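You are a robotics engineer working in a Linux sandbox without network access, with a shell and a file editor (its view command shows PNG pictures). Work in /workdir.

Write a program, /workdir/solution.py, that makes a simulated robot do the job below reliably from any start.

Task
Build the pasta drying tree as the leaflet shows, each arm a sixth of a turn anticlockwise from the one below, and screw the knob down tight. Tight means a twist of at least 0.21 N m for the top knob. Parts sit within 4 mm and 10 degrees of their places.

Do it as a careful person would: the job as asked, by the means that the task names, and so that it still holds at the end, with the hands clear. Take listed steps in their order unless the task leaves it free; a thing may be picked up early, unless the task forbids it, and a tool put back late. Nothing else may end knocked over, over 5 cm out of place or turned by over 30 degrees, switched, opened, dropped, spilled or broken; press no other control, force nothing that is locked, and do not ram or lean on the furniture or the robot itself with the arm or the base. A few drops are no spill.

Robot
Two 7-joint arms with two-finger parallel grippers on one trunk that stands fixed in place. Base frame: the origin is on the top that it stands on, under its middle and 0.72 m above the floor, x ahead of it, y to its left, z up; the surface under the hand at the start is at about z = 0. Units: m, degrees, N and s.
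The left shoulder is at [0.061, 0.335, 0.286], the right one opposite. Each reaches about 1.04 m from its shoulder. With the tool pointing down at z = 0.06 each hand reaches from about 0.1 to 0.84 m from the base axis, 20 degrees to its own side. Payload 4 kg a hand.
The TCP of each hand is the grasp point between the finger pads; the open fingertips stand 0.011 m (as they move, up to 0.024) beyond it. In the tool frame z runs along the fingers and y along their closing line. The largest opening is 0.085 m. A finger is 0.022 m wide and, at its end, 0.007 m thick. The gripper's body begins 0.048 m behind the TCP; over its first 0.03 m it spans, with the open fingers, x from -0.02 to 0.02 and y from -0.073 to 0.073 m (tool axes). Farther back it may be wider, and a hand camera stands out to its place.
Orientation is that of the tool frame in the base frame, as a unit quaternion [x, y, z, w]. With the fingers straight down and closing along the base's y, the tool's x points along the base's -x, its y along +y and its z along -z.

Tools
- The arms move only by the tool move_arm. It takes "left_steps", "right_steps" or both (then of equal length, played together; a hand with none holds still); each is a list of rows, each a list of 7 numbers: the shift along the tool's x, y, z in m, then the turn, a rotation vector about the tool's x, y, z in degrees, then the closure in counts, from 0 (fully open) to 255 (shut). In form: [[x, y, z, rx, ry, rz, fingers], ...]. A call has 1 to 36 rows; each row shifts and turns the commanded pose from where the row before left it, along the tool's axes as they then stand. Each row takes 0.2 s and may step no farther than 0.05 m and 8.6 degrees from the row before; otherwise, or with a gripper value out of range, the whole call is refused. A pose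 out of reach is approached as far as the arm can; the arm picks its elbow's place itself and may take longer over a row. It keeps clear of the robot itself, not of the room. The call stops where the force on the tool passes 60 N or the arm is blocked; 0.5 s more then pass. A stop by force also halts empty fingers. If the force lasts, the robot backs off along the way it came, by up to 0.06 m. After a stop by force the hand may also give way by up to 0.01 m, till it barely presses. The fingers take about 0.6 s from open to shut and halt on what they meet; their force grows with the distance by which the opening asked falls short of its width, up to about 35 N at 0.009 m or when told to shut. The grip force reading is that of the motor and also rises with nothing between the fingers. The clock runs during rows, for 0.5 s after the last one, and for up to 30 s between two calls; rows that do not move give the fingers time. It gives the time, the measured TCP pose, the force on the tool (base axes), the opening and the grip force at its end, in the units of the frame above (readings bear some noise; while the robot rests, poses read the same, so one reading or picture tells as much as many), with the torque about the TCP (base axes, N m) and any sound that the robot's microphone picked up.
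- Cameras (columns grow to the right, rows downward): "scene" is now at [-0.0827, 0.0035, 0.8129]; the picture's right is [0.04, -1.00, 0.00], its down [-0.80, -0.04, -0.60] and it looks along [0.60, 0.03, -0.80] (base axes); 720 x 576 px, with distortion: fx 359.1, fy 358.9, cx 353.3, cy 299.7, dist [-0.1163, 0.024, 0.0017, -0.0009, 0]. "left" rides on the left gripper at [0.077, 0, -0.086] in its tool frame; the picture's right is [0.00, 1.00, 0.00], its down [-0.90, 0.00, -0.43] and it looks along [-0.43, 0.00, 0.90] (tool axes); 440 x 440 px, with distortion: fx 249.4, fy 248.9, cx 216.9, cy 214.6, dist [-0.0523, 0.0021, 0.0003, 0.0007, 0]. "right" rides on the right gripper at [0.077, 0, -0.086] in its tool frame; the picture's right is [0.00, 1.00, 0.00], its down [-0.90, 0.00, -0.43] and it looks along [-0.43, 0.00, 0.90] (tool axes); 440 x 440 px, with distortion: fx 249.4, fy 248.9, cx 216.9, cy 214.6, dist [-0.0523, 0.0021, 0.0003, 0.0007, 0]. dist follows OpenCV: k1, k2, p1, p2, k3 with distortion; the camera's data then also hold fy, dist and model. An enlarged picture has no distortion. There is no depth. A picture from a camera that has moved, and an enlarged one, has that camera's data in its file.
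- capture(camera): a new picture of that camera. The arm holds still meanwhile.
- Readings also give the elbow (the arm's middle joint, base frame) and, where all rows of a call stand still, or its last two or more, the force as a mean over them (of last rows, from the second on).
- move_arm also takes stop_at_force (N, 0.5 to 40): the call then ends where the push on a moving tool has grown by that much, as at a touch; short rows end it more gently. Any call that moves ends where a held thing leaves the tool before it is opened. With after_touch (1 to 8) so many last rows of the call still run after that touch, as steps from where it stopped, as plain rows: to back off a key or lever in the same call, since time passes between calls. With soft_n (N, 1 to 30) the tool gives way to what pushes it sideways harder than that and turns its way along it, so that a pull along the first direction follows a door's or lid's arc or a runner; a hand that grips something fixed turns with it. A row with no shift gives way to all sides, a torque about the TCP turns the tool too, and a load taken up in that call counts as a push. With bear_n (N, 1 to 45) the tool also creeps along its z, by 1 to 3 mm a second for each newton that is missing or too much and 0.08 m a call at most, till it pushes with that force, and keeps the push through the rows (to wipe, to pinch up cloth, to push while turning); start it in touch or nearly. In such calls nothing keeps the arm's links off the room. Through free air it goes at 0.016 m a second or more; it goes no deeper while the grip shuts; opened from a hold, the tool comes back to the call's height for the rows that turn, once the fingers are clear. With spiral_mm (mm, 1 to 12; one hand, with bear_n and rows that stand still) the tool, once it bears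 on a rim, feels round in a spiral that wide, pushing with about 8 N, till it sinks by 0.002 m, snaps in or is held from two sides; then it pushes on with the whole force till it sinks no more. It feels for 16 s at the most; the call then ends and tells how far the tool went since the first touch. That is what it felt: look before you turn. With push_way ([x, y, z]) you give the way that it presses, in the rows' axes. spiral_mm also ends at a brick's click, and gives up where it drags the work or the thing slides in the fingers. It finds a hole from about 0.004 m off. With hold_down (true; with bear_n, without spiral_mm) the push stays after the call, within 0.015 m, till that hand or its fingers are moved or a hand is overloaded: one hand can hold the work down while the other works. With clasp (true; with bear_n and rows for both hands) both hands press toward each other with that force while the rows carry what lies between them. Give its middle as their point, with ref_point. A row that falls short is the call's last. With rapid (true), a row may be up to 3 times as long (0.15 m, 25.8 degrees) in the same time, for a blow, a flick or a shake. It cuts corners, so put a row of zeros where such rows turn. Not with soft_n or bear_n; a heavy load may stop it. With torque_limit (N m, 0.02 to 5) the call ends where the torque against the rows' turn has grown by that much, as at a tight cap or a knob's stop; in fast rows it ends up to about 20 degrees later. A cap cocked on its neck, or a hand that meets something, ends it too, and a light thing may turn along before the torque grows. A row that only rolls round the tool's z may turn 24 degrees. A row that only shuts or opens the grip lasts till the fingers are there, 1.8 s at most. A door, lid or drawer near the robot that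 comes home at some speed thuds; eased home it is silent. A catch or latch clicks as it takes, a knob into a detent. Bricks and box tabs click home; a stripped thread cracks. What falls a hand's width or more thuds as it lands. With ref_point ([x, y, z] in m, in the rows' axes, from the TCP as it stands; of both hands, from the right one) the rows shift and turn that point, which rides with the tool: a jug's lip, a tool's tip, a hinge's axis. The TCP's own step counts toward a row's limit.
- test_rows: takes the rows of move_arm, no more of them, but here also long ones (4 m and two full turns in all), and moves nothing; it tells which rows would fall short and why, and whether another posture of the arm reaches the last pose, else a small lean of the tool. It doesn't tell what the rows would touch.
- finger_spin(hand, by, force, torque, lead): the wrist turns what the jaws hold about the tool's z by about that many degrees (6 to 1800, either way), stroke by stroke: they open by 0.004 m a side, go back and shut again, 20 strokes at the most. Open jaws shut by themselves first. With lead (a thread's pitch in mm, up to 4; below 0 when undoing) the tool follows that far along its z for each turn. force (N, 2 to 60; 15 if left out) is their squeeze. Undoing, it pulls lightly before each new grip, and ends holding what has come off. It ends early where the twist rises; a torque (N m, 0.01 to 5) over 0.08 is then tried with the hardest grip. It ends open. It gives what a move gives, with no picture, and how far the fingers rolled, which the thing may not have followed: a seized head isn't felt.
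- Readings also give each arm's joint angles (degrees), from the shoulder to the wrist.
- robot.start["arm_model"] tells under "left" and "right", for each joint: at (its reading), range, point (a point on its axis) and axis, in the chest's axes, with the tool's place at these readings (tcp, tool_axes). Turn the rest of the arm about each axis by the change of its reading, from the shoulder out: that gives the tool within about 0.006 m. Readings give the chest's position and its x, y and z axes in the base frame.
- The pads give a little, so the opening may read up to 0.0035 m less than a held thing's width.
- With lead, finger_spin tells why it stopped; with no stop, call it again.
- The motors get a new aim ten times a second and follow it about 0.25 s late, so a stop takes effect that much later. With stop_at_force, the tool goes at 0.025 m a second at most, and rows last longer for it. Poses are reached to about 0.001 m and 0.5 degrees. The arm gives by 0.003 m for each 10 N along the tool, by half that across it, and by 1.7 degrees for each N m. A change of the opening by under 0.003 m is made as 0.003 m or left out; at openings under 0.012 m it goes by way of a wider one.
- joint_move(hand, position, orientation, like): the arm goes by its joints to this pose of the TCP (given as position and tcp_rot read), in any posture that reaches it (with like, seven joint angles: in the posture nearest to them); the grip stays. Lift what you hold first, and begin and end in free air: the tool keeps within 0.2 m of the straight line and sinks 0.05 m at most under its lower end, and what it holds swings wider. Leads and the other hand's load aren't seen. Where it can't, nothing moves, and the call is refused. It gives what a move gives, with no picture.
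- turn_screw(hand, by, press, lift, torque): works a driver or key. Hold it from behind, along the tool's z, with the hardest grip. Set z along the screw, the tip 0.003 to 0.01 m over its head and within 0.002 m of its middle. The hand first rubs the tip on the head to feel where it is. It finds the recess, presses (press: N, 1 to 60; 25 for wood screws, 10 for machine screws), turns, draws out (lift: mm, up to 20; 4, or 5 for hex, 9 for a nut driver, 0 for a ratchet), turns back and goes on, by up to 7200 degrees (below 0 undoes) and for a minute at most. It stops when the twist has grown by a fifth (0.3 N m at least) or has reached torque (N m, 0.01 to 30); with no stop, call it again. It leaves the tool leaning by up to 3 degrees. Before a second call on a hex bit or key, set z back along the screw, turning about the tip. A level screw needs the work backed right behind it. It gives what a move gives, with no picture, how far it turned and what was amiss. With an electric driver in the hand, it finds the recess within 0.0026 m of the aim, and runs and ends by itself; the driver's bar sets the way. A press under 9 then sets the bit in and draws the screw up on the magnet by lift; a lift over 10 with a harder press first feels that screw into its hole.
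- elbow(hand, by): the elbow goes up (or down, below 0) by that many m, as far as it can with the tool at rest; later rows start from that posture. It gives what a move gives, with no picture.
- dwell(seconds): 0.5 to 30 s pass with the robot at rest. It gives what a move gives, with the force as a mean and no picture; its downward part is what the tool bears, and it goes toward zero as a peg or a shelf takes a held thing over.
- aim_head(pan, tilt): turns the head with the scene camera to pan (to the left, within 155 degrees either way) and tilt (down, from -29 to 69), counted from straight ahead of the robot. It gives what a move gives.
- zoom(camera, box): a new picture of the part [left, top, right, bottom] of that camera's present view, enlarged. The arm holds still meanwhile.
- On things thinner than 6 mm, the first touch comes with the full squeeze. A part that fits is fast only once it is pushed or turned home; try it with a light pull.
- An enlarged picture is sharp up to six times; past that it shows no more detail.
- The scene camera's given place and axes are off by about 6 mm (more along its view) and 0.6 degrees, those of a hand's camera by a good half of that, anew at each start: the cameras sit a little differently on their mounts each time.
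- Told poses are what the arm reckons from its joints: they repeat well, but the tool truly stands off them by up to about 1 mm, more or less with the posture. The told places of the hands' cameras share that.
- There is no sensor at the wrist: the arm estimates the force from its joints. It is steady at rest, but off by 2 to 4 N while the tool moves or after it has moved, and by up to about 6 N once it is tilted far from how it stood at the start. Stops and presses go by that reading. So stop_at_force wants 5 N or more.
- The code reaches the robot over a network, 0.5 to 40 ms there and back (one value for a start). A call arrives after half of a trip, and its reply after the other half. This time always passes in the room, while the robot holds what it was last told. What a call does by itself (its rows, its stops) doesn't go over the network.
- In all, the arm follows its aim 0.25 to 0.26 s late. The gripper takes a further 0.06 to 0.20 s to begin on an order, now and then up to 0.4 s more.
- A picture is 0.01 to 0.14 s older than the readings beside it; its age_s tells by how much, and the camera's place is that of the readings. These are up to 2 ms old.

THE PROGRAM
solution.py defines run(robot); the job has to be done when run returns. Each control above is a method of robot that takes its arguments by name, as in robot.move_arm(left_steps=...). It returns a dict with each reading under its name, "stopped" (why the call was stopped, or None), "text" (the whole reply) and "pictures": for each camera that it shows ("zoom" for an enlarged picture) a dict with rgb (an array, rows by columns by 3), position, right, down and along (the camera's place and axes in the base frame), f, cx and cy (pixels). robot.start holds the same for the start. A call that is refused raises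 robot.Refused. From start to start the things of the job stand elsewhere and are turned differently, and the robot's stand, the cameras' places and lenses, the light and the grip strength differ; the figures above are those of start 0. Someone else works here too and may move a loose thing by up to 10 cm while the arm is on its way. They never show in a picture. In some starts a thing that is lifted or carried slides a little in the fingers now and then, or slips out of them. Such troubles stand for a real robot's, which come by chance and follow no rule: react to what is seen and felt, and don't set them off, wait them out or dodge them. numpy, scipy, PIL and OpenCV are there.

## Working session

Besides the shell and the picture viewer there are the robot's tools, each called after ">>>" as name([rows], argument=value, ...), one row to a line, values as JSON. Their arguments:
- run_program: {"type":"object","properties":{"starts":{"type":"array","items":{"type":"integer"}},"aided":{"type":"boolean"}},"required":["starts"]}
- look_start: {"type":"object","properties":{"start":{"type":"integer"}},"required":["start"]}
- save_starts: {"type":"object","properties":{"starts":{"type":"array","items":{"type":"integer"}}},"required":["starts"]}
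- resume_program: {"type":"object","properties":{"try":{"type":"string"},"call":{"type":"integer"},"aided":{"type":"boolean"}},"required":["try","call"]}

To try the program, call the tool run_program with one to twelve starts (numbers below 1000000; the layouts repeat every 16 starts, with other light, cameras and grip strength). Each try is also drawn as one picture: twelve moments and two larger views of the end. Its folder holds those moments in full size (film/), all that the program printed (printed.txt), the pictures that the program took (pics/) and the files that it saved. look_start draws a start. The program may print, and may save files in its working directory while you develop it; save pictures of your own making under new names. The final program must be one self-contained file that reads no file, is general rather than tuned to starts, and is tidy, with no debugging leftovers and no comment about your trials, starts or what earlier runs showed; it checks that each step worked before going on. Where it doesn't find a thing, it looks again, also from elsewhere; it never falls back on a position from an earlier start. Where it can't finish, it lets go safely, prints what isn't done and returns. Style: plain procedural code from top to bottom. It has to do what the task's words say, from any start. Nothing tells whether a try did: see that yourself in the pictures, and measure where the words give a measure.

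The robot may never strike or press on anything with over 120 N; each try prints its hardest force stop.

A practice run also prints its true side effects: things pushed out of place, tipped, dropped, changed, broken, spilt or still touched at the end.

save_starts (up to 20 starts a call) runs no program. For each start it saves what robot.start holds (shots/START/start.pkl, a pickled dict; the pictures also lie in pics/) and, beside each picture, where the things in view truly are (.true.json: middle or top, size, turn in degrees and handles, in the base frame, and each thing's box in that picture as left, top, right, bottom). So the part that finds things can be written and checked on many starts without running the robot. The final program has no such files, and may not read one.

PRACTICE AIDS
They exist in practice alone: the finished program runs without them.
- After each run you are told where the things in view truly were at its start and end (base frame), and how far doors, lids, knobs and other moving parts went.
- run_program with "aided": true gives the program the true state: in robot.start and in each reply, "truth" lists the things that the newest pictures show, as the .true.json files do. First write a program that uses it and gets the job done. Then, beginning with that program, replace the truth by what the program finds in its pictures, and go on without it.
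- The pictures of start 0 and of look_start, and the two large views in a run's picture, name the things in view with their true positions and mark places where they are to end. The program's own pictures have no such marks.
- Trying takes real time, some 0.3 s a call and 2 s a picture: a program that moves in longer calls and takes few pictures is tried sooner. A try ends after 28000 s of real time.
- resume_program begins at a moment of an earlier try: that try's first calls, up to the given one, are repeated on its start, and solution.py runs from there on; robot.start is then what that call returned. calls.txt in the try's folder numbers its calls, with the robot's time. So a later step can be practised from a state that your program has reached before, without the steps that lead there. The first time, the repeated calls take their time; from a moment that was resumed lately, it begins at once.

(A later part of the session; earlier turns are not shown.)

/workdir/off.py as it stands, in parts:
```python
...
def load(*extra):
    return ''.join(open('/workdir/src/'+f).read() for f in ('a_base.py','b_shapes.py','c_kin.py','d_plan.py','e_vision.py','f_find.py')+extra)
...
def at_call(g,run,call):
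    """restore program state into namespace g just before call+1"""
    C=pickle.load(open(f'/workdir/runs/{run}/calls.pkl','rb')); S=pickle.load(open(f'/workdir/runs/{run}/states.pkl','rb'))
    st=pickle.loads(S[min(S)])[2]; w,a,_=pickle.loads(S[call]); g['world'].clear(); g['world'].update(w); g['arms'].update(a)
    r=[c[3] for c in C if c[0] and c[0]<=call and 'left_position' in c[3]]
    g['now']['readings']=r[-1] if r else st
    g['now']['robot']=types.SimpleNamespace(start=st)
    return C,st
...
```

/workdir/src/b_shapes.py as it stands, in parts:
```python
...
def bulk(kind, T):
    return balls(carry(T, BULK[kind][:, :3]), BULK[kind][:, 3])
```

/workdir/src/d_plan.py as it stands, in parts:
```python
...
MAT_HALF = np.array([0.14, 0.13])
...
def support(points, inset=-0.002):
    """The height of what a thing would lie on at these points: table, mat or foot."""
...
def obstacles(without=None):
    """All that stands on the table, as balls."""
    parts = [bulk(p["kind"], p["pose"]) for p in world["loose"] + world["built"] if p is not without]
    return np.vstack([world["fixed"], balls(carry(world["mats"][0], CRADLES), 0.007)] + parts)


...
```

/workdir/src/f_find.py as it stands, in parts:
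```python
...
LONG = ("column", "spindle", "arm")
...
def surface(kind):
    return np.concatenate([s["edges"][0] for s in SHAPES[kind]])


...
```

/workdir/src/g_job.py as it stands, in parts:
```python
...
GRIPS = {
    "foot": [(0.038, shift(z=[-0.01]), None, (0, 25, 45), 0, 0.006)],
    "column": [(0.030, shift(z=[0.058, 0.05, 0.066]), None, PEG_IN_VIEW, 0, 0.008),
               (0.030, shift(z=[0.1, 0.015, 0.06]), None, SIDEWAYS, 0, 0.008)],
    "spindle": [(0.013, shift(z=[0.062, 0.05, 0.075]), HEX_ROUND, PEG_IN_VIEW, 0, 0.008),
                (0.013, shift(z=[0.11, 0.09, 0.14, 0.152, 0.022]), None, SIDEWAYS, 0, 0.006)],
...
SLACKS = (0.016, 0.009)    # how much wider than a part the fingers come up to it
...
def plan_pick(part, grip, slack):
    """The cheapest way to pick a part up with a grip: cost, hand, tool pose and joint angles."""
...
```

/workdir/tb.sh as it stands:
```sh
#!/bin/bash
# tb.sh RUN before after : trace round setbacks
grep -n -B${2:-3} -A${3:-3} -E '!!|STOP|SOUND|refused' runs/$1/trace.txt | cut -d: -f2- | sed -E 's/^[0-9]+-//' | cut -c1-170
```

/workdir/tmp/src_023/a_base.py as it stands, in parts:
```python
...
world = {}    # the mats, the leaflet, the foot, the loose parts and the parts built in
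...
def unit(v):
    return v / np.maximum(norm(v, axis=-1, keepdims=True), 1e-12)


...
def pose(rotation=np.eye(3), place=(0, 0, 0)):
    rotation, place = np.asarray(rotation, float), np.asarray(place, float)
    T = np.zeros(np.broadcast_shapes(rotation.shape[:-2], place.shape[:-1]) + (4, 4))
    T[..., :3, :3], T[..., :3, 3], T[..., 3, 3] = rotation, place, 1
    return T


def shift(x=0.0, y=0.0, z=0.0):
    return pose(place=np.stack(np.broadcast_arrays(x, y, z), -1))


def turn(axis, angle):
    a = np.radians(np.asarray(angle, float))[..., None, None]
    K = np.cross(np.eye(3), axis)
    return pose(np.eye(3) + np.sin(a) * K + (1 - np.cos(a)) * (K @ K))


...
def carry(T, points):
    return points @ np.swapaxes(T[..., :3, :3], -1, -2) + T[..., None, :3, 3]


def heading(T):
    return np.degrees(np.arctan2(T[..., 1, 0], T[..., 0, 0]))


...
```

>>> run_program(starts=[75,78,79,72,73,65,67,77])

```text
start 75: the program ran to its end; ended at 801 s after 406 calls; force stops 0; side effects: none; picture: runs/025_start75/film.png
truly, at the start (base frame, m): pasta tree foot middle [0.491, -0.023, 0.027], turned 93.0 degrees; wooden column middle [0.468, 0.191, 0.023], turned 91.0 degrees; hex spindle middle [0.462, 0.26, 0.022], turned 91.0 degrees; drying arm middle [0.491, -0.449, 0.015], turned -177.0 degrees; spacer ring middle [0.591, 0.399, 0.015], turned 129.0 degrees; drying arm middle [0.455, -0.408, 0.015], turned 3.0 degrees; spacer ring middle [0.609, 0.351, 0.012], turned -155.0 degrees; drying arm middle [0.487, -0.363, 0.015], turned -177.0 degrees; spacer ring middle [0.577, 0.15, 0.012], turned -18.0 degrees; drying arm middle [0.45, -0.322, 0.015], turned 3.0 degrees; spacer ring middle [0.476, 0.42, 0.013], turned -164.0 degrees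; drying arm middle [0.482, -0.277, 0.015], turned -177.0 degrees; spacer ring middle [0.535, 0.407, 0.015], turned -167.0 degrees; drying arm middle [0.446, -0.236, 0.015], turned 3.0 degrees; top knob middle [0.341, 0.347, 0.027], turned 60.0 degrees; arm board middle [0.468, -0.343, 0.004], turned 93.0 degrees
truly, at the end (base frame, m): pasta tree foot middle [0.491, -0.023, 0.027], turned 93.0 degrees; wooden column middle [0.492, -0.023, 0.098], turned 151.0 degrees; hex spindle middle [0.492, -0.023, 0.243], turned 156.0 degrees; drying arm middle [0.429, -0.061, 0.319], turned -149.0 degrees; spacer ring middle [0.491, -0.022, 0.277], turned 91.0 degrees; drying arm middle [0.428, 0.014, 0.291], turned 150.0 degrees; spacer ring middle [0.491, -0.023, 0.221], turned 125.0 degrees; drying arm middle [0.488, 0.05, 0.263], turned 93.0 degrees; spacer ring middle [0.491, -0.023, 0.193], turned -33.0 degrees; drying arm middle [0.551, 0.019, 0.235], turned 35.0 degrees; spacer ring middle [0.492, -0.023, 0.305], turned 100.0 degrees; drying arm middle [0.558, -0.053, 0.207], turned -24.0 degrees; spacer ring middle [0.491, -0.022, 0.249], turned 133.0 degrees; drying arm middle [0.5, -0.095, 0.179], turned -83.0 degrees; top knob middle [0.492, -0.023, 0.345], turned 6.0 degrees
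The tree is built and its knob is tight.

start 78: the program ran to its end; ended at 958 s after 503 calls; force stops 0; side effects: none; picture: runs/025_start78/film.png
truly, at the start (base frame, m): pasta tree foot middle [0.59, 0.147, 0.027], turned 160.0 degrees; wooden column middle [0.53, 0.346, 0.023], turned 90.0 degrees; hex spindle middle [0.524, 0.415, 0.022], turned 90.0 degrees; drying arm middle [0.535, -0.31, 0.015], turned 175.0 degrees; spacer ring middle [0.661, 0.321, 0.015], turned 72.0 degrees; drying arm middle [0.505, -0.264, 0.015], turned -5.0 degrees; spacer ring middle [0.378, 0.387, 0.012], turned -48.0 degrees; drying arm middle [0.543, -0.225, 0.015], turned 175.0 degrees; spacer ring middle [0.61, 0.301, 0.012], turned -20.0 degrees; drying arm middle [0.514, -0.179, 0.015], turned -5.0 degrees; spacer ring middle [0.495, 0.55, 0.015], turned 10.0 degrees; drying arm middle [0.552, -0.139, 0.015], turned 175.0 degrees; spacer ring middle [0.375, 0.582, 0.007], turned -83.0 degrees; drying arm middle [0.522, -0.093, 0.015], turned -5.0 degrees; top knob middle [0.68, 0.586, 0.019], turned 2.0 degrees; arm board middle [0.529, -0.202, 0.004], turned 85.0 degrees
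truly, at the end (base frame, m): pasta tree foot middle [0.59, 0.147, 0.027], turned 160.0 degrees; wooden column middle [0.59, 0.147, 0.098], turned -137.0 degrees; hex spindle middle [0.59, 0.147, 0.243], turned 159.0 degrees; drying arm middle [0.523, 0.175, 0.291], turned 157.0 degrees; spacer ring middle [0.59, 0.147, 0.221], turned 71.0 degrees; drying arm middle [0.577, 0.219, 0.263], turned 100.0 degrees; spacer ring middle [0.59, 0.147, 0.249], turned -168.0 degrees; drying arm middle [0.645, 0.195, 0.235], turned 41.0 degrees; spacer ring middle [0.589, 0.147, 0.193], turned -16.0 degrees; drying arm middle [0.533, 0.101, 0.319], turned -142.0 degrees; spacer ring middle [0.59, 0.147, 0.277], turned 81.0 degrees; drying arm middle [0.658, 0.122, 0.207], turned -21.0 degrees; spacer ring middle [0.59, 0.147, 0.305], turned -91.0 degrees; drying arm middle [0.602, 0.075, 0.179], turned -81.0 degrees; top knob middle [0.59, 0.147, 0.345], turned -47.0 degrees; arm board middle [0.529, -0.202, 0.004], turned 85.0 degrees
Setback: a move was stopped (stopped (right hand): the held thing left the tool; the commanded pose is now the measured one).
Setback: a move was stopped (stopped in row 3 (right hand): the held thing left the tool; the commanded pose is now the measured one).
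Setback: the fingers did not close on the arm.
Setback: a move was stopped (stopped in row 3 (right hand): the held thing left the tool; the commanded pose is now the measured one).
Setback: a move was stopped (stopped (left hand): the held thing left the tool; the commanded pose is now the measured one).
The tree is built and its knob is tight.

start 79: the program ran to its end; ended at 554 s after 385 calls; force stops 0; side effects: none; picture: runs/025_start79/film.png
truly, at the start (base frame, m): pasta tree foot middle [0.456, 0.115, 0.027], turned 86.0 degrees; wooden column middle [0.454, 0.313, 0.023], turned 85.0 degrees; hex spindle middle [0.456, 0.382, 0.022], turned 85.0 degrees; drying arm middle [0.544, -0.388, 0.01], turned 0.0 degrees; spacer ring middle [0.578, 0.322, 0.015], turned -32.0 degrees; drying arm middle [0.495, -0.315, 0.015], turned 2.0 degrees; spacer ring middle [0.572, 0.243, 0.007], turned 31.0 degrees; drying arm middle [0.527, -0.271, 0.015], turned -178.0 degrees; spacer ring middle [0.395, 0.516, 0.015], turned 12.0 degrees; drying arm middle [0.492, -0.229, 0.015], turned 2.0 degrees; spacer ring middle [0.508, 0.483, 0.015], turned 128.0 degrees; drying arm middle [0.634, -0.096, 0.012], turned 78.0 degrees; spacer ring middle [0.559, 0.516, 0.015], turned -161.0 degrees; drying arm middle [0.49, -0.143, 0.015], turned 2.0 degrees; top knob middle [0.592, 0.417, 0.027], turned 4.0 degrees; arm board middle [0.51, -0.25, 0.004], turned 92.0 degrees
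truly, at the end (base frame, m): pasta tree foot middle [0.456, 0.115, 0.027], turned 86.0 degrees; wooden column middle [0.456, 0.115, 0.098], turned 146.0 degrees; hex spindle middle [0.456, 0.116, 0.243], turned -154.0 degrees; drying arm middle [0.544, -0.388, 0.01], turned 0.0 degrees; spacer ring middle [0.457, 0.115, 0.221], turned -60.0 degrees; drying arm middle [0.391, 0.084, 0.288], turned -154.0 degrees; spacer ring middle [0.456, 0.115, 0.193], turned 27.0 degrees; drying arm middle [0.396, 0.156, 0.258], turned 146.0 degrees; spacer ring middle [0.457, 0.116, 0.278], turned -116.0 degrees; drying arm middle [0.461, 0.188, 0.232], turned 86.0 degrees; spacer ring middle [0.457, 0.116, 0.249], turned 101.0 degrees; drying arm middle [0.521, 0.149, 0.204], turned 27.0 degrees; spacer ring middle [0.457, 0.115, 0.306], turned 163.0 degrees; drying arm middle [0.517, 0.075, 0.178], turned -34.0 degrees; top knob middle [0.592, 0.414, 0.027], turned 4.0 degrees; arm board middle [0.51, -0.25, 0.004], turned 92.0 degrees
Setback: the fingers did not close on the ring.
Setback: no arm is within reach.
Setback: no arm is within reach.
Setback: no arm is within reach.
Setback: no arm is within reach.
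Setback: no arm is within reach.
Setback: no arm is within reach.
Setback: no arm is within reach.
Setback: no arm is within reach.
Setback: no arm is within reach.
Not done, because no arm is within reach. Still to fit: arm, knob. The knob is not tight.

start 72: the program ran to its end; ended at 929 s after 445 calls; force stops 0; side effects: none; picture: runs/025_start72/film.png
truly, at the start (base frame, m): pasta tree foot middle [0.534, 0.076, 0.027], turned 20.0 degrees; wooden column middle [0.489, 0.313, 0.023], turned 90.0 degrees; hex spindle middle [0.484, 0.382, 0.022], turned 90.0 degrees; drying arm middle [0.564, -0.377, 0.01], turned -10.0 degrees; spacer ring middle [0.337, 0.387, 0.012], turned -77.0 degrees; drying arm middle [0.45, -0.291, 0.015], turned -1.0 degrees; spacer ring middle [0.585, 0.246, 0.007], turned 119.0 degrees; drying arm middle [0.485, -0.249, 0.015], turned 179.0 degrees; spacer ring middle [0.417, 0.436, 0.015], turned 158.0 degrees; drying arm middle [0.452, -0.205, 0.015], turned -1.0 degrees; spacer ring middle [0.631, 0.413, 0.012], turned 109.0 degrees; drying arm middle [0.487, -0.163, 0.015], turned 179.0 degrees; spacer ring middle [0.567, 0.536, 0.015], turned -92.0 degrees; drying arm middle [0.454, -0.12, 0.015], turned -1.0 degrees; top knob middle [0.363, 0.532, 0.027], turned -70.0 degrees; pasta tree leaflet middle [0.197, -0.011, 0.133], turned 94.0 degrees
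truly, at the end (base frame, m): pasta tree foot middle [0.534, 0.076, 0.027], turned 20.0 degrees; wooden column middle [0.534, 0.076, 0.098], turned -161.0 degrees; hex spindle middle [0.534, 0.076, 0.243], turned -156.0 degrees; drying arm middle [0.546, 0.148, 0.319], turned 80.0 degrees; spacer ring middle [0.534, 0.076, 0.249], turned 22.0 degrees; drying arm middle [0.603, 0.1, 0.291], turned 19.0 degrees; spacer ring middle [0.534, 0.076, 0.193], turned 123.0 degrees; drying arm middle [0.592, 0.031, 0.263], turned -38.0 degrees; spacer ring middle [0.534, 0.076, 0.277], turned 165.0 degrees; drying arm middle [0.526, 0.003, 0.235], turned -96.0 degrees; spacer ring middle [0.534, 0.076, 0.221], turned 51.0 degrees; drying arm middle [0.474, 0.118, 0.179], turned 145.0 degrees; spacer ring middle [0.534, 0.075, 0.305], turned -174.0 degrees; drying arm middle [0.467, 0.046, 0.207], turned -156.0 degrees; top knob middle [0.534, 0.076, 0.345], turned -67.0 degrees; arm board middle [0.468, -0.227, 0.004], turned 89.0 degrees
Setback: the arm has shifted in the fingers.
Setback: the fingers did not close on the arm.
Setback: the arm has shifted in the fingers.
Setback: the hands can't meet to pass the arm.
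The tree is built and its knob is tight.

start 73: the program ran to its end; ended at 870 s after 434 calls; force stops 0; side effects: none; picture: runs/025_start73/film.png
truly, at the start (base frame, m): pasta tree foot middle [0.534, -0.041, 0.027], turned 29.0 degrees; wooden column middle [0.48, 0.185, 0.023], turned 95.0 degrees; hex spindle middle [0.47, 0.253, 0.022], turned 95.0 degrees; drying arm middle [0.403, -0.477, 0.012], turned -165.0 degrees; spacer ring middle [0.608, 0.381, 0.012], turned -70.0 degrees; drying arm middle [0.454, -0.406, 0.015], turned -3.0 degrees; spacer ring middle [0.446, 0.378, 0.015], turned 32.0 degrees; drying arm middle [0.49, -0.365, 0.015], turned 177.0 degrees; spacer ring middle [0.501, 0.317, 0.015], turned -94.0 degrees; drying arm middle [0.458, -0.32, 0.015], turned -3.0 degrees; spacer ring middle [0.414, 0.32, 0.015], turned -16.0 degrees; drying arm middle [0.494, -0.279, 0.015], turned 177.0 degrees; spacer ring middle [0.384, 0.409, 0.012], turned -149.0 degrees; drying arm middle [0.462, -0.234, 0.015], turned -3.0 degrees; top knob middle [0.358, 0.352, 0.027], turned -131.0 degrees; spindle board middle [0.468, 0.278, 0.012], turned 95.0 degrees
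truly, at the end (base frame, m): pasta tree foot middle [0.534, -0.041, 0.027], turned 29.0 degrees; wooden column middle [0.533, -0.041, 0.098], turned 29.0 degrees; hex spindle middle [0.534, -0.041, 0.243], turned 152.0 degrees; drying arm middle [0.47, -0.077, 0.319], turned -151.0 degrees; spacer ring middle [0.534, -0.041, 0.277], turned -122.0 degrees; drying arm middle [0.472, -0.001, 0.291], turned 147.0 degrees; spacer ring middle [0.534, -0.041, 0.249], turned -56.0 degrees; drying arm middle [0.535, 0.032, 0.263], turned 89.0 degrees; spacer ring middle [0.533, -0.041, 0.193], turned 158.0 degrees; drying arm middle [0.596, -0.004, 0.235], turned 30.0 degrees; spacer ring middle [0.534, -0.041, 0.221], turned -77.0 degrees; drying arm middle [0.597, -0.076, 0.207], turned -29.0 degrees; spacer ring middle [0.534, -0.042, 0.305], turned 97.0 degrees; drying arm middle [0.537, -0.114, 0.179], turned -87.0 degrees; top knob middle [0.534, -0.041, 0.345], turned -167.0 degrees; spindle board middle [0.468, 0.28, 0.012], turned 95.0 degrees
Setback: the ring has shifted in the fingers.
The tree is built and its knob is tight.

start 65: the program ran to its end; ended at 856 s after 415 calls; force stops 0; side effects: none; picture: runs/025_start65/film.png
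truly, at the start (base frame, m): pasta tree foot middle [0.45, 0.075, 0.027], turned 90.0 degrees; wooden column middle [0.48, 0.296, 0.023], turned 90.0 degrees; hex spindle middle [0.475, 0.365, 0.022], turned 90.0 degrees; drying arm middle [0.528, -0.358, 0.013], turned 169.0 degrees; spacer ring middle [0.329, 0.281, 0.012], turned -24.0 degrees; drying arm middle [0.468, -0.29, 0.015], turned -3.0 degrees; spacer ring middle [0.532, 0.249, 0.011], turned 13.0 degrees; drying arm middle [0.504, -0.249, 0.015], turned 177.0 degrees; spacer ring middle [0.345, 0.352, 0.015], turned -19.0 degrees; drying arm middle [0.473, -0.204, 0.015], turned -3.0 degrees; spacer ring middle [0.601, 0.536, 0.007], turned -172.0 degrees; drying arm middle [0.639, -0.135, 0.013], turned 58.0 degrees; spacer ring middle [0.33, 0.472, 0.013], turned 48.0 degrees; drying arm middle [0.482, -0.141, 0.015], turned 10.0 degrees; top knob middle [0.572, 0.471, 0.027], turned -90.0 degrees; spindle board middle [0.475, 0.39, 0.012], turned 90.0 degrees
truly, at the end (base frame, m): pasta tree foot middle [0.45, 0.075, 0.027], turned 90.0 degrees; wooden column middle [0.45, 0.075, 0.098], turned 150.0 degrees; hex spindle middle [0.45, 0.075, 0.243], turned 153.0 degrees; drying arm middle [0.388, 0.114, 0.319], turned 148.0 degrees; spacer ring middle [0.45, 0.075, 0.221], turned 72.0 degrees; drying arm middle [0.453, 0.148, 0.291], turned 87.0 degrees; spacer ring middle [0.45, 0.075, 0.193], turned 28.0 degrees; drying arm middle [0.514, 0.111, 0.263], turned 29.0 degrees; spacer ring middle [0.451, 0.075, 0.249], turned 15.0 degrees; drying arm middle [0.454, 0.002, 0.207], turned -87.0 degrees; spacer ring middle [0.449, 0.075, 0.305], turned -156.0 degrees; drying arm middle [0.515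, 0.041, 0.235], turned -28.0 degrees; spacer ring middle [0.45, 0.075, 0.277], turned -120.0 degrees; drying arm middle [0.39, 0.033, 0.179], turned -145.0 degrees; top knob middle [0.45, 0.075, 0.345], turned 120.0 degrees; arm board middle [0.488, -0.226, 0.004], turned 87.0 degrees
The tree is built and its knob is tight.

start 67: the program ran to its end; ended at 897 s after 440 calls; force stops 0; side effects: none; picture: runs/025_start67/film.png
truly, at the start (base frame, m): pasta tree foot middle [0.594, 0.072, 0.027], turned 3.0 degrees; wooden column middle [0.516, 0.346, 0.023], turned 80.0 degrees; hex spindle middle [0.524, 0.415, 0.022], turned 80.0 degrees; drying arm middle [0.493, -0.335, 0.015], turned -175.0 degrees; spacer ring middle [0.492, 0.47, 0.015], turned -51.0 degrees; drying arm middle [0.528, -0.247, 0.015], turned 1.0 degrees; spacer ring middle [0.667, 0.388, 0.013], turned 28.0 degrees; drying arm middle [0.675, -0.282, 0.007], turned -90.0 degrees; spacer ring middle [0.563, 0.511, 0.015], turned 10.0 degrees; drying arm middle [0.502, -0.197, 0.015], turned 2.0 degrees; spacer ring middle [0.628, 0.329, 0.015], turned -118.0 degrees; drying arm middle [0.534, -0.153, 0.015], turned -178.0 degrees; spacer ring middle [0.68, 0.432, 0.011], turned 62.0 degrees; drying arm middle [0.499, -0.111, 0.015], turned 2.0 degrees; top knob middle [0.516, 0.563, 0.027], turned -138.0 degrees; arm board middle [0.52, -0.218, 0.004], turned 92.0 degrees
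truly, at the end (base frame, m): pasta tree foot middle [0.594, 0.072, 0.027], turned 3.0 degrees; wooden column middle [0.594, 0.072, 0.098], turned -173.0 degrees; hex spindle middle [0.594, 0.072, 0.243], turned -176.0 degrees; drying arm middle [0.63, 0.136, 0.291], turned 60.0 degrees; spacer ring middle [0.594, 0.073, 0.277], turned -110.0 degrees; drying arm middle [0.667, 0.076, 0.263], turned 2.0 degrees; spacer ring middle [0.594, 0.072, 0.221], turned 29.0 degrees; drying arm middle [0.555, 0.134, 0.319], turned 122.0 degrees; spacer ring middle [0.593, 0.072, 0.305], turned -48.0 degrees; drying arm middle [0.635, 0.012, 0.235], turned -56.0 degrees; spacer ring middle [0.593, 0.073, 0.193], turned -151.0 degrees; drying arm middle [0.521, 0.065, 0.179], turned -174.0 degrees; spacer ring middle [0.594, 0.073, 0.249], turned 3.0 degrees; drying arm middle [0.564, 0.006, 0.207], turned -115.0 degrees; top knob middle [0.594, 0.072, 0.345], turned -112.0 degrees; arm board middle [0.52, -0.218, 0.004], turned 92.0 degrees
Setback: the fingers did not close on the arm.
The tree is built and its knob is tight.

start 77: the program ran to its end; ended at 1071 s after 532 calls; force stops 0; side effects: none; picture: runs/025_start77/film.png
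truly, at the start (base frame, m): pasta tree foot middle [0.274, 0.267, 0.027], turned -109.0 degrees; wooden column middle [0.247, 0.481, 0.023], turned 95.0 degrees; hex spindle middle [0.236, 0.549, 0.022], turned 95.0 degrees; drying arm middle [0.19, -0.224, 0.007], turned 177.0 degrees; spacer ring middle [0.253, 0.619, 0.015], turned -139.0 degrees; drying arm middle [0.354, -0.131, 0.014], turned -3.0 degrees; spacer ring middle [0.372, 0.687, 0.012], turned -71.0 degrees; drying arm middle [0.265, -0.076, 0.015], turned -178.0 degrees; spacer ring middle [0.377, 0.616, 0.013], turned 162.0 degrees; drying arm middle [0.229, -0.034, 0.015], turned 2.0 degrees; spacer ring middle [0.125, 0.399, 0.007], turned 117.0 degrees; drying arm middle [0.261, 0.01, 0.015], turned -178.0 degrees; spacer ring middle [0.091, 0.63, 0.015], turned 124.0 degrees; drying arm middle [0.226, 0.052, 0.015], turned 2.0 degrees; top knob middle [0.027, 0.707, 0.019], turned -144.0 degrees; arm board middle [0.247, -0.055, 0.004], turned 92.0 degrees
truly, at the end (base frame, m): pasta tree foot middle [0.274, 0.267, 0.027], turned -109.0 degrees; wooden column middle [0.274, 0.267, 0.098], turned 128.0 degrees; hex spindle middle [0.274, 0.267, 0.243], turned 133.0 degrees; drying arm middle [0.201, 0.257, 0.291], turned -172.0 degrees; spacer ring middle [0.274, 0.268, 0.221], turned 162.0 degrees; drying arm middle [0.248, 0.199, 0.319], turned -111.0 degrees; spacer ring middle [0.273, 0.267, 0.305], turned -177.0 degrees; drying arm middle [0.226, 0.323, 0.263], turned 130.0 degrees; spacer ring middle [0.273, 0.267, 0.249], turned 62.0 degrees; drying arm middle [0.295, 0.337, 0.235], turned 72.0 degrees; spacer ring middle [0.273, 0.267, 0.193], turned 85.0 degrees; drying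 arm middle [0.345, 0.284, 0.207], turned 13.0 degrees; spacer ring middle [0.274, 0.267, 0.277], turned 61.0 degrees; drying arm middle [0.325, 0.215, 0.179], turned -45.0 degrees; top knob middle [0.274, 0.267, 0.345], turned 58.0 degrees; spindle board middle [0.234, 0.575, 0.012], turned 95.0 degrees
Setback: the arm has shifted in the fingers.
Setback: a move was stopped (stopped in row 3 (right hand): the held thing left the tool; the commanded pose is now the measured one).
Setback: the knob has shifted in the fingers.
The tree is built and its knob is tight.
```

```bash
cd /workdir; ls -la runs/025*/log.pkl | awk '{print $5,$9}'; grep -n "arm \[5[0-9.]* *-3[789]\|arm \[ *[456][0-9.]* *-3[789]" runs/025_start79/trace.txt | cut -c1-150; tail -25 runs/025_start79/trace.txt | cut -c1-150; ./tb.sh 025_start79 4 3 | head -20
```

```text
57400124 runs/025_start65/log.pkl
55616592 runs/025_start67/log.pkl
59146874 runs/025_start72/log.pkl
57381769 runs/025_start73/log.pkl
55637730 runs/025_start75/log.pkl
69150772 runs/025_start77/log.pkl
69123382 runs/025_start78/log.pkl
65076281 runs/025_start79/log.pkl
16:[31 27] identify #24 0.69 arm [ 471.3 -388.1   12.5] lean 29.4 head -0.3
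143:[349 501] identify #92 0.67 arm [ 469.8 -388.8   12.6] lean 30.1 head -0.5
147:[353 506] identify #94 0.69 arm [ 469.6 -389.2   12.4] lean 28.5 head -0.3
151:[357 510] identify #96 0.69 arm [ 469.6 -389.2   12.4] lean 28.5 head -0.3
155:[361 518] identify #98 0.73 arm [ 470.4 -388.7   12.5] lean 26.3 head -0.5
160:[365 523] identify #100 0.62 arm [ 470.1 -388.5   12.6] lean 29.5 head -0.3
161:[366 523] identify #101 0.60 arm [ 470.2 -388.3   12.7] lean 29.4 head -0.5
162:[367 523] identify #102 0.61 arm [ 470.2 -388.2   12.6] lean 29.3 head -0.5
163:[368 523] identify #103 0.69 arm [ 470.2 -388.3   12.8] lean 29.2 head -0.5
167:[372 534] identify #105 0.67 arm [ 469.9 -388.8   12.8] lean 27.2 head -0.4
171:[376 540] identify #107 0.67 arm [ 470.2 -389.    12.5] lean 29.0 head -0.5
176:[380 546] identify #109 0.68 arm [ 469.5 -389.1   12.4] lean 28.5 head -0.3
[359 518] hover right [ 0.47 -0.39  0.  ]
[361 518] identify #98 0.73 arm [ 470.4 -388.7   12.5] lean 26.3 head -0.5
[361 518] survey done
[361 518] survey done
[361 518] !! pick no arm is within reach
[363 523] hover right [ 0.47 -0.39  0.  ]
[365 523] identify #100 0.62 arm [ 470.1 -388.5   12.6] lean 29.5 head -0.3
[366 523] identify #101 0.60 arm [ 470.2 -388.3   12.7] lean 29.4 head -0.5
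[367 523] identify #102 0.61 arm [ 470.2 -388.2   12.6] lean 29.3 head -0.5
[368 523] identify #103 0.69 arm [ 470.2 -388.3   12.8] lean 29.2 head -0.5
[368 523] survey done
[368 523] !! pick no arm is within reach
[370 534] hover right [ 0.47 -0.39  0.  ]
[372 534] identify #105 0.67 arm [ 469.9 -388.8   12.8] lean 27.2 head -0.4
[372 534] survey done
[372 534] !! pick no arm is within reach
[374 540] hover right [ 0.47 -0.39  0.  ]
[376 540] identify #107 0.67 arm [ 470.2 -389.    12.5] lean 29.0 head -0.5
[376 540] survey done
[376 540] survey done
[376 540] !! pick no arm is within reach
[378 546] hover right [ 0.47 -0.39  0.  ]
[380 546] identify #109 0.68 arm [ 469.5 -389.1   12.4] lean 28.5 head -0.3
[380 546] survey done
[380 546] !! pick no arm is within reach
[118 152] add_next_part === 4 ring cpu 39
[121 158] identify #48 0.72 arm [ 619.5 -168.5   15.7] lean 3.0 head 78.2
[124 162] close_on right arm grip 0 gap 0.0272 toolz [ 0.29  0.7  -0.66] F [-1.3, 1.0, -3.2]
[126 163] check_load #49 right 0.82 [-13.4   2.9  17.9] lean 128.2 head -12.4
[129 171] refused joint_move it found no way there; nothing moved
[133 178] check_load #50 right 0.80 [-14.4   4.3  16.3] lean 123.9 head -13.6
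[133 178] sight_seat #50 arm tip 0.63 moved [ 0.2 -1.8  0. ] lean 0.0 head 0.0 aim -0.0
[138 187] lower right rest -0.5 gap 0.0272 F [-0.8, 0.2, 0.0] 
--
[217 305] look_on_tree #64 ring 0.74 [-1.3 -1.1  1.1] lean 5.4 head 2.8
[217 305] add_next_part === 8 ring cpu 48
[220 310] identify #65 0.74 arm [ 600.2 -270.5   15. ] lean 0.0 head -178.4
[223 314] close_on right arm grip 1 gap 0.0101 toolz [ 0.  0. -1.] F [-0.1, 0.5, -0.5]
[232 338] refused joint_move it found no way there; nothing moved
[233 339] refused joint_move it found no way there; nothing moved
[236 342] check_load #66 right 0.71 [98.5  1.8 20.2] lean 179.7 head 179.5
[240 346] close_on left arm grip 0 gap 0.0275 toolz [ 0.5  -0.83  0.23] F [-0.6, -1.7, 1.3]
[243 349] check_load #67 left 0.65 [ 11.2   5.7 -17.3] lean 51.3 head -160.1
--
[298 438] lower right rest -1.0 gap 0.0268 F [-0.3, 0.0, 1.0] 
```

```bash
cd /workdir && for r in 72 67 73; do echo "=== $r"; ./tb.sh 025_start$r 4 4; done
```

```text
=== 72
[121 164] add_next_part === 4 ring cpu 42
[124 168] identify #48 0.78 arm [ 381.1 -118.5   15. ] lean 0.0 head -1.3
[127 173] close_on right arm grip 0 gap 0.0273 toolz [-0.73  0.29 -0.62] F [-1.8, -0.3, 2.4]
[130 174] check_load #49 right 0.72 [11.1 -3.9 17.8] lean 127.7 head 162.1
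[133 184] refused joint_move it found no way there; nothing moved
[138 193] check_load #50 right 0.80 [11.4 -4.3 18.3] lean 128.2 head 161.6
[138 193] sight_seat #50 arm tip 0.67 moved [-1.8  1.9  0. ] lean 0.0 head -0.0 aim 0.4
[141 201] lower right rest 0.2 gap 0.0273 F [1.1, 0.0, 8.9] 
[144 204] look_on_tree #51 arm 0.68 [ 0.1 -0.7  3.1] lean 4.3 head 0.0
--
[260 404] check_load #73 right 0.75 [99.5  1.7 20.9] lean 179.5 head -179.5
[263 408] close_on left arm grip 0 gap 0.0276 toolz [-0.21 -0.   -0.98] F [-0.2, -1.7, 0.4]
[266 410] check_load #74 left 0.79 [-12.    2.   18.1] lean 128.3 head -10.5
[266 410] hand_over done
[271 424] refused joint_move it found no way there; nothing moved
[276 436] check_load #75 left 0.81 [-11.8   2.5  18.5] lean 128.6 head -10.4
[276 436] sight_seat #75 arm tip 0.55 moved [ 0.5 -0.2  0. ] lean 0.0 head -0.0 aim 0.1
[280 442] lower left rest 0.6 gap 0.0273 F [1.5, 1.9, 3.7] 
[283 445] look_on_tree #76 arm 0.70 [0.3 0.  2.5] lean 4.1 head -0.1
--
[328 525] close_on left arm grip 0 gap 0.0307 toolz [ 0.15 -0.94 -0.29] F [0.0, 1.2, -0.6]
[331 527] check_load #83 left 0.38 [  4.9   0.3 -23.5] lean 29.5 head 160.7
[331 527] hand_over done
[341 555] check_load #84 left 0.79 [ 13.7  -6.5 -11.9] lean 62.7 head -179.0
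[341 555] !! hand_over the arm has shifted in the fingers
[342 556] survey done
[348 572] check_load #85 left 0.53 [ 10.1  -6.1 -11.6] lean 65.3 head -166.2
[353 578] !! close_on the fingers did not close on the arm
[354 579] survey done
[359 594] check_load #86 left 0.37 [ -3.2  -9.9 -13.9] lean 92.8 head -105.1
[359 594] !! hand_over the arm has shifted in the fingers
[360 596] survey done
[360 596] !! hand_over the hands can't meet to pass the arm
[361 601] survey done
[372 624] put_down done
[376 634] hover left [0.53 0.59 0.  ]
[378 634] identify #88 0.73 arm [536.5 597.5   7. ] lean 0.0 head 160.1
--
 the force on the tool changed 
[419 702] add_next_part === 14 knob cpu 86
 890.0', 'strokes: 6']
 720.0', 'strokes: 5']
[422 826] STOP finger_spin the twist at the wrist rose to the torque asked for
 618.0', 'strokes: 6', 'stopped: the twist at the wrist rose to the torque asked for']
[423 895] STOP finger_spin the twist at the wrist rose to the torque asked for
 25.0', 'strokes: 2', 'stopped: the twist at the wrist rose to the torque asked for']
[426 910] look_on_tree #96 knob 0.81 [-0.3 -0.5 -1.4] lean 1.1 head -1.4
[429 915] hover left [0.53 0.08 0.33]
[430 915] arm_offsets #97 [5.7 5.  4.9 3.3 0.3]
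[433 918] look_on_tree #98 knob 0.84 [ 0.2 -0.2 -1.2] lean 1.1 head -3.5
[437 923] close_on left knob grip 0 gap 0.0316 toolz [-0. -0. -1.] F [1.3, 1.2, 0.6]
[438 923] STOP move_arm stopped in row 4 (left hand): the torque grew by the amount asked; the commanded pose is now the measured one
[442 929] hover left [0.53 0.08 0.33]
[443 929] arm_offsets #99 [ 4.7  4.5  4.3  2.6 -0.6]
=== 67
[161 249] lower left rest -0.8 gap 0.0233 F [1.3, -0.5, 0.4] 
[164 252] look_on_tree #50 ring 0.78 [ 0.2 -0.7  1.7] lean 4.2 head -0.1
[164 252] add_next_part === 6 ring cpu 37
[167 255] identify #51 0.69 arm [ 675.4 -208.9    7. ] lean 0.0 head -90.2
[172 262] !! close_on the fingers did not close on the arm
[174 265] hover right [ 0.68 -0.21  0.  ]
[176 265] identify #53 0.71 arm [ 674.7 -144.2    7. ] lean 0.0 head -87.9
[176 265] survey done
[179 274] identify #54 0.77 arm [ 428.5 -198.9   15. ] lean 0.0 head 1.9
--
[295 462] check_load #72 right 0.77 [100.    0.5  20.3] lean 179.4 head -179.8
[298 467] close_on left arm grip 0 gap 0.0276 toolz [-0.15 -0.5  -0.85] F [0.9, -1.6, -0.6]
[301 469] check_load #73 left 0.80 [-12.2   4.4  18.8] lean 127.7 head -18.2
[301 469] hand_over done
[305 480] refused joint_move it found no way there; nothing moved
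[306 483] refused joint_move it found no way there; nothing moved
[308 486] refused joint_move it found no way there; nothing moved
[312 495] check_load #74 left 0.59 [-13.4   4.6  18.8] lean 124.9 head -17.1
[312 495] sight_seat #74 arm tip 0.56 moved [ 1.3 -0.7  0. ] lean 0.0 head 0.0 aim -0.2
[315 500] lower left rest 1.6 gap 0.0269 F [-0.8, -1.4, 2.9] 
[318 503] look_on_tree #75 arm 0.69 [-0.4 -0.1  3.4] lean 4.0 head -1.3
--
[413 667] lower left rest 5.1 gap 0.0317 F [-1.1, 0.5, 13.1] 
[413 667] add_next_part === 14 knob cpu 68
 910.0', 'strokes: 6']
 720.0', 'strokes: 5']
[416 792] STOP finger_spin the twist at the wrist rose to the torque asked for
 592.0', 'strokes: 6', 'stopped: the twist at the wrist rose to the torque asked for']
[417 860] STOP finger_spin the twist at the wrist rose to the torque asked for
 46.0', 'strokes: 2', 'stopped: the twist at the wrist rose to the torque asked for']
[420 876] look_on_tree #90 knob 0.79 [ 0.6  0.1 -0.3] lean 0.5 head -0.0
[422 880] hover left [0.59 0.07 0.33]
[423 880] arm_offsets #91 [11.  10.9  9.5  8.2  5.7  7.9]
[426 884] look_on_tree #92 knob 0.89 [-0.   0.4 -0.3] lean 1.1 head 0.5
[431 889] close_on left knob grip 0 gap 0.0317 toolz [-0.  0. -1.] F [-1.3, -0.2, 1.8]
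[432 889] STOP move_arm stopped in row 8 (left hand): the torque grew by the amount asked; the commanded pose is now the measured one
[436 897] hover left [0.59 0.07 0.33]
[437 897] arm_offsets #93 [ 3.2  3.   1.4  0.1 -2.5 -0.3]
=== 73
[40 43] survey done
[47 59] identify #32 0.81 column [524.1 189.5  23.4] lean 90.2 head -84.6
[51 64] close_on right column grip 0 gap 0.0301 toolz [ 0.41  0.04 -0.91] F [0.5, -0.4, 0.0]
[53 65] check_load #33 right 0.96 [-11.3   7.7  65.3] lean 114.7 head 146.3
[54 70] refused joint_move it found no way there; nothing moved
[59 79] check_load #34 right 0.86 [-12.    7.8  64.9] lean 114.5 head 146.3
[59 79] sight_seat #34 column tip 0.84 moved [0.1 0.3 0. ] lean 0.0 head -0.3 aim 0.0
[62 83] lower right rest 0.3 gap 0.0301 F [1.9, -2.5, 5.9] 
[65 85] look_on_tree #35 column 0.83 [ 0.9 -0.3 -1.6] lean 3.5 head -0.5
--
[105 155] identify #44 0.78 ring [500.2 318.1  15. ] lean 0.0 head 3.3
[108 159] close_on left ring grip 0 gap 0.0245 toolz [ 0.21  0.76 -0.62] F [-0.4, 2.2, 1.4]
[111 161] check_load #45 left 0.65 [ -6.3 -12.3  18.9] lean 126.0 head 57.2
[117 173] check_load #46 left 0.52 [-4.4 -8.3 23.1] lean 142.1 head 59.7
[117 173] !! sight_seat the ring has shifted in the fingers
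[118 174] survey done
[128 194] check_load #47 left 0.58 [ -7.2 -10.7  16.4] lean 130.2 head 55.7
[131 198] close_on right ring grip 0 gap 0.0248 toolz [-0.24  0.97 -0.07] F [1.7, -2.6, 1.7]
[134 200] check_load #48 right 0.66 [-13.1   3.6 -17.3] lean 54.5 head -7.0
--
 the force on the tool changed 
[407 640] add_next_part === 14 knob cpu 64
 950.0', 'strokes: 6']
 900.0', 'strokes: 6']
[410 775] STOP finger_spin the twist at the wrist rose to the torque asked for
 387.0', 'strokes: 5', 'stopped: the twist at the wrist rose to the torque asked for']
[411 827] STOP finger_spin the twist at the wrist rose to the torque asked for
 32.0', 'strokes: 2', 'stopped: the twist at the wrist rose to the torque asked for']
[414 843] look_on_tree #93 knob 0.85 [-0.4  0.4  0.1] lean 2.1 head -0.1
[419 854] hover right [ 0.53 -0.04  0.33]
[420 854] arm_offsets #94 [6.6 5.1 4.3 2.8 0.6 3.2]
[423 858] look_on_tree #95 knob 0.82 [ 0.9  0.8 -0.4] lean 1.0 head 0.9
[427 863] close_on right knob grip 0 gap 0.0311 toolz [ 0. -0. -1.] F [-0.6, 0.4, 0.2]
[428 863] STOP move_arm stopped in row 8 (right hand): the torque grew by the amount asked; the commanded pose is now the measured one
[432 870] hover right [ 0.53 -0.04  0.33]
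[433 870] arm_offsets #96 [ 3.5  1.7  0.9 -0.4 -2.4  0.3]
```

```bash
cd /workdir && cat > tmp/b_pick.py <<'E'
import sys,time; sys.path.insert(0,'/workdir')
from off import *
exec(load('g_job.py','h_top.py'))
np.set_printoptions(precision=3,suppress=True,linewidth=200)
COM={'arm':shift(x=.06),'ring':np.eye(4),'knob':shift(z=.021),'spindle':shift(z=.06),'column':shift(z=.055)}
def settle_pose(kind,base,xy):
    """base: rotation (4x4) to start from"""
    P=carry(base@inv(COM[kind]),surface(kind)); 
    def height(R):
        Q=carry(R,P)+[*xy,0]; return (support(Q,0)-Q[...,2]).max(-1)
    R=np.eye(4); h=height(R); rng=np.random.default_rng(0)
    for step in (4,4,2,1,.5,.2):
        for it in range(14):
            ax=turn(Z,np.arange(0,360,15)+rng.uniform(0,15))[:,:3,0]
            if kind in LONG:
                l=(R@base)[:3,0 if kind=='arm' else 2]; s=unit(np.cross(Z,l)); a=np.radians(np.arange(0,360,15))
                vec=np.outer(np.cos(a),l)*step+np.outer(np.sin(a),s)*step/6
            else: vec=ax*step
            C=pose(Rotation.from_rotvec(np.radians(vec)).as_matrix())@R; hs=height(C)
            if hs.min()<h-1e-7: h=hs.min(); R=C[hs.argmin()]
            else: break
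    return shift(*xy,h)@R@base@inv(COM[kind])
def cases(kind,n,seed=0):
    rng=np.random.default_rng(seed); out=[]
    while len(out)<n:
        mat=world['mats'][1 if kind=='arm' else 0]
        side=rng.integers(4); along=rng.uniform(-1.05,1.05); 
        par=rng.random()<.6
        off=rng.uniform(-.012,.02) if (par or kind!='arm') else rng.uniform(-.08,.1)
        loc=np.array([[MAT_HALF[0]+off,along*MAT_HALF[1]],[-MAT_HALF[0]-off,along*MAT_HALF[1]],[along*MAT_HALF[0],MAT_HALF[1]+off],[along*MAT_HALF[0],-MAT_HALF[1]-off]][side])
        xy=carry(mat,np.array([[*loc,0]]))[0,:2]
        yaw=heading(mat)+(90 if side<2 else 0)+rng.choice([0,180])+rng.normal()*6 if par else rng.uniform(0,360)
        base=turn(Z,yaw)@(turn(Y,90) if kind in('spindle','column') else np.eye(4))
        T=settle_pose(kind,base,xy); B=bulk(kind,T); th=obstacles()
        if (cdist(B[:,:3],th[:,:3])-B[:,3:]-th[:,3]).min()<0.0: continue
        out.append(T)
    return out
def plan(kind,T):
    part=dict(kind=kind,pose=T,score=.7); world['loose']=[part]
    for gi,grip in enumerate(GRIPS[kind]):
        for slack in SLACKS:
            p=plan_pick(part,grip,slack)
            if p[0]<25: world['loose']=[]; return gi,slack,p
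    world['loose']=[]; return None
if __name__=='__main__':
    at_call(globals(),'025_start79',349); world['loose']=[]; world['misses']=[]; world['setbacks']=0
    kind=sys.argv[1]; n=int(sys.argv[2]); f=f'tmp/cases_{kind}.pkl'
    import os
    if not os.path.exists(f): pickle.dump(cases(kind,n),open(f,'wb'))
    Cs=pickle.load(open(f,'rb'))[:n]; import collections; cnt=collections.Counter(); t=time.time()
    onward_costs=lambda h,k,p,t: np.zeros(len(p))
    for i,T in enumerate(Cs):
        r=plan(kind,T); cnt[r and r[:2]]+=1
        if not r:
            m=world['mats'][1 if kind=='arm' else 0]; L=inv(m)@T
            print(i,'NONE at',T[:3,3],'local',L[:3,3]*1e3,'head %.0f lean %.0f'%(heading(L),np.degrees(np.arccos(T[2,2]))))
    print(cnt,time.time()-t)
E
timeout 560 python3 tmp/b_pick.py arm 150 | tail -40
```

```text
22 NONE at [ 0.478 -0.111  0.011] local [-26.348 141.536  11.198] head -0 lean 21
28 NONE at [ 0.406 -0.12   0.013] local [-98.311 134.883  12.971] head 2 lean 31
46 NONE at [ 0.659 -0.26   0.012] local [149.832 -12.536  11.568] head 89 lean 23
68 NONE at [ 0.663 -0.292  0.011] local [152.865 -44.178  11.059] head 92 lean 20
85 NONE at [ 0.601 -0.113  0.013] local [ 96.661 135.819  12.767] head 178 lean 31
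96 NONE at [ 0.361 -0.189  0.013] local [-145.982   67.506   12.522] head -92 lean 29
Counter({(0, 0.016): 104, (1, 0.016): 31, None: 6, (2, 0.016): 5, (1, 0.009): 2, (0, 0.009): 2}) 7.197783946990967
```

```bash
cd /workdir && timeout 270 python3 tmp/b_pick.py ring 120 | tail -20;  timeout 270 python3 tmp/b_pick.py knob 80 | tail -20
```

```text
Counter({(0, 0.016): 113, (2, 0.016): 5, (1, 0.016): 2}) 4.388595819473267
5 NONE at [0.296 0.386 0.   ] local [-159.387  -31.756    0.   ] head -108 lean 0
10 NONE at [0.294 0.304 0.   ] local [-153.187 -113.564    0.   ] head 92 lean 0
30 NONE at [0.294 0.356 0.   ] local [-158.202  -61.739    0.   ] head 51 lean 0
64 NONE at [0.462 0.255 0.   ] local [  18.937 -146.762    0.   ] head 175 lean 0
77 NONE at [0.295 0.326 0.   ] local [-154.308  -92.118    0.   ] head 146 lean 0
Counter({(0, 0.016): 62, (1, 0.016): 13, None: 5}) 19.633486032485962
```

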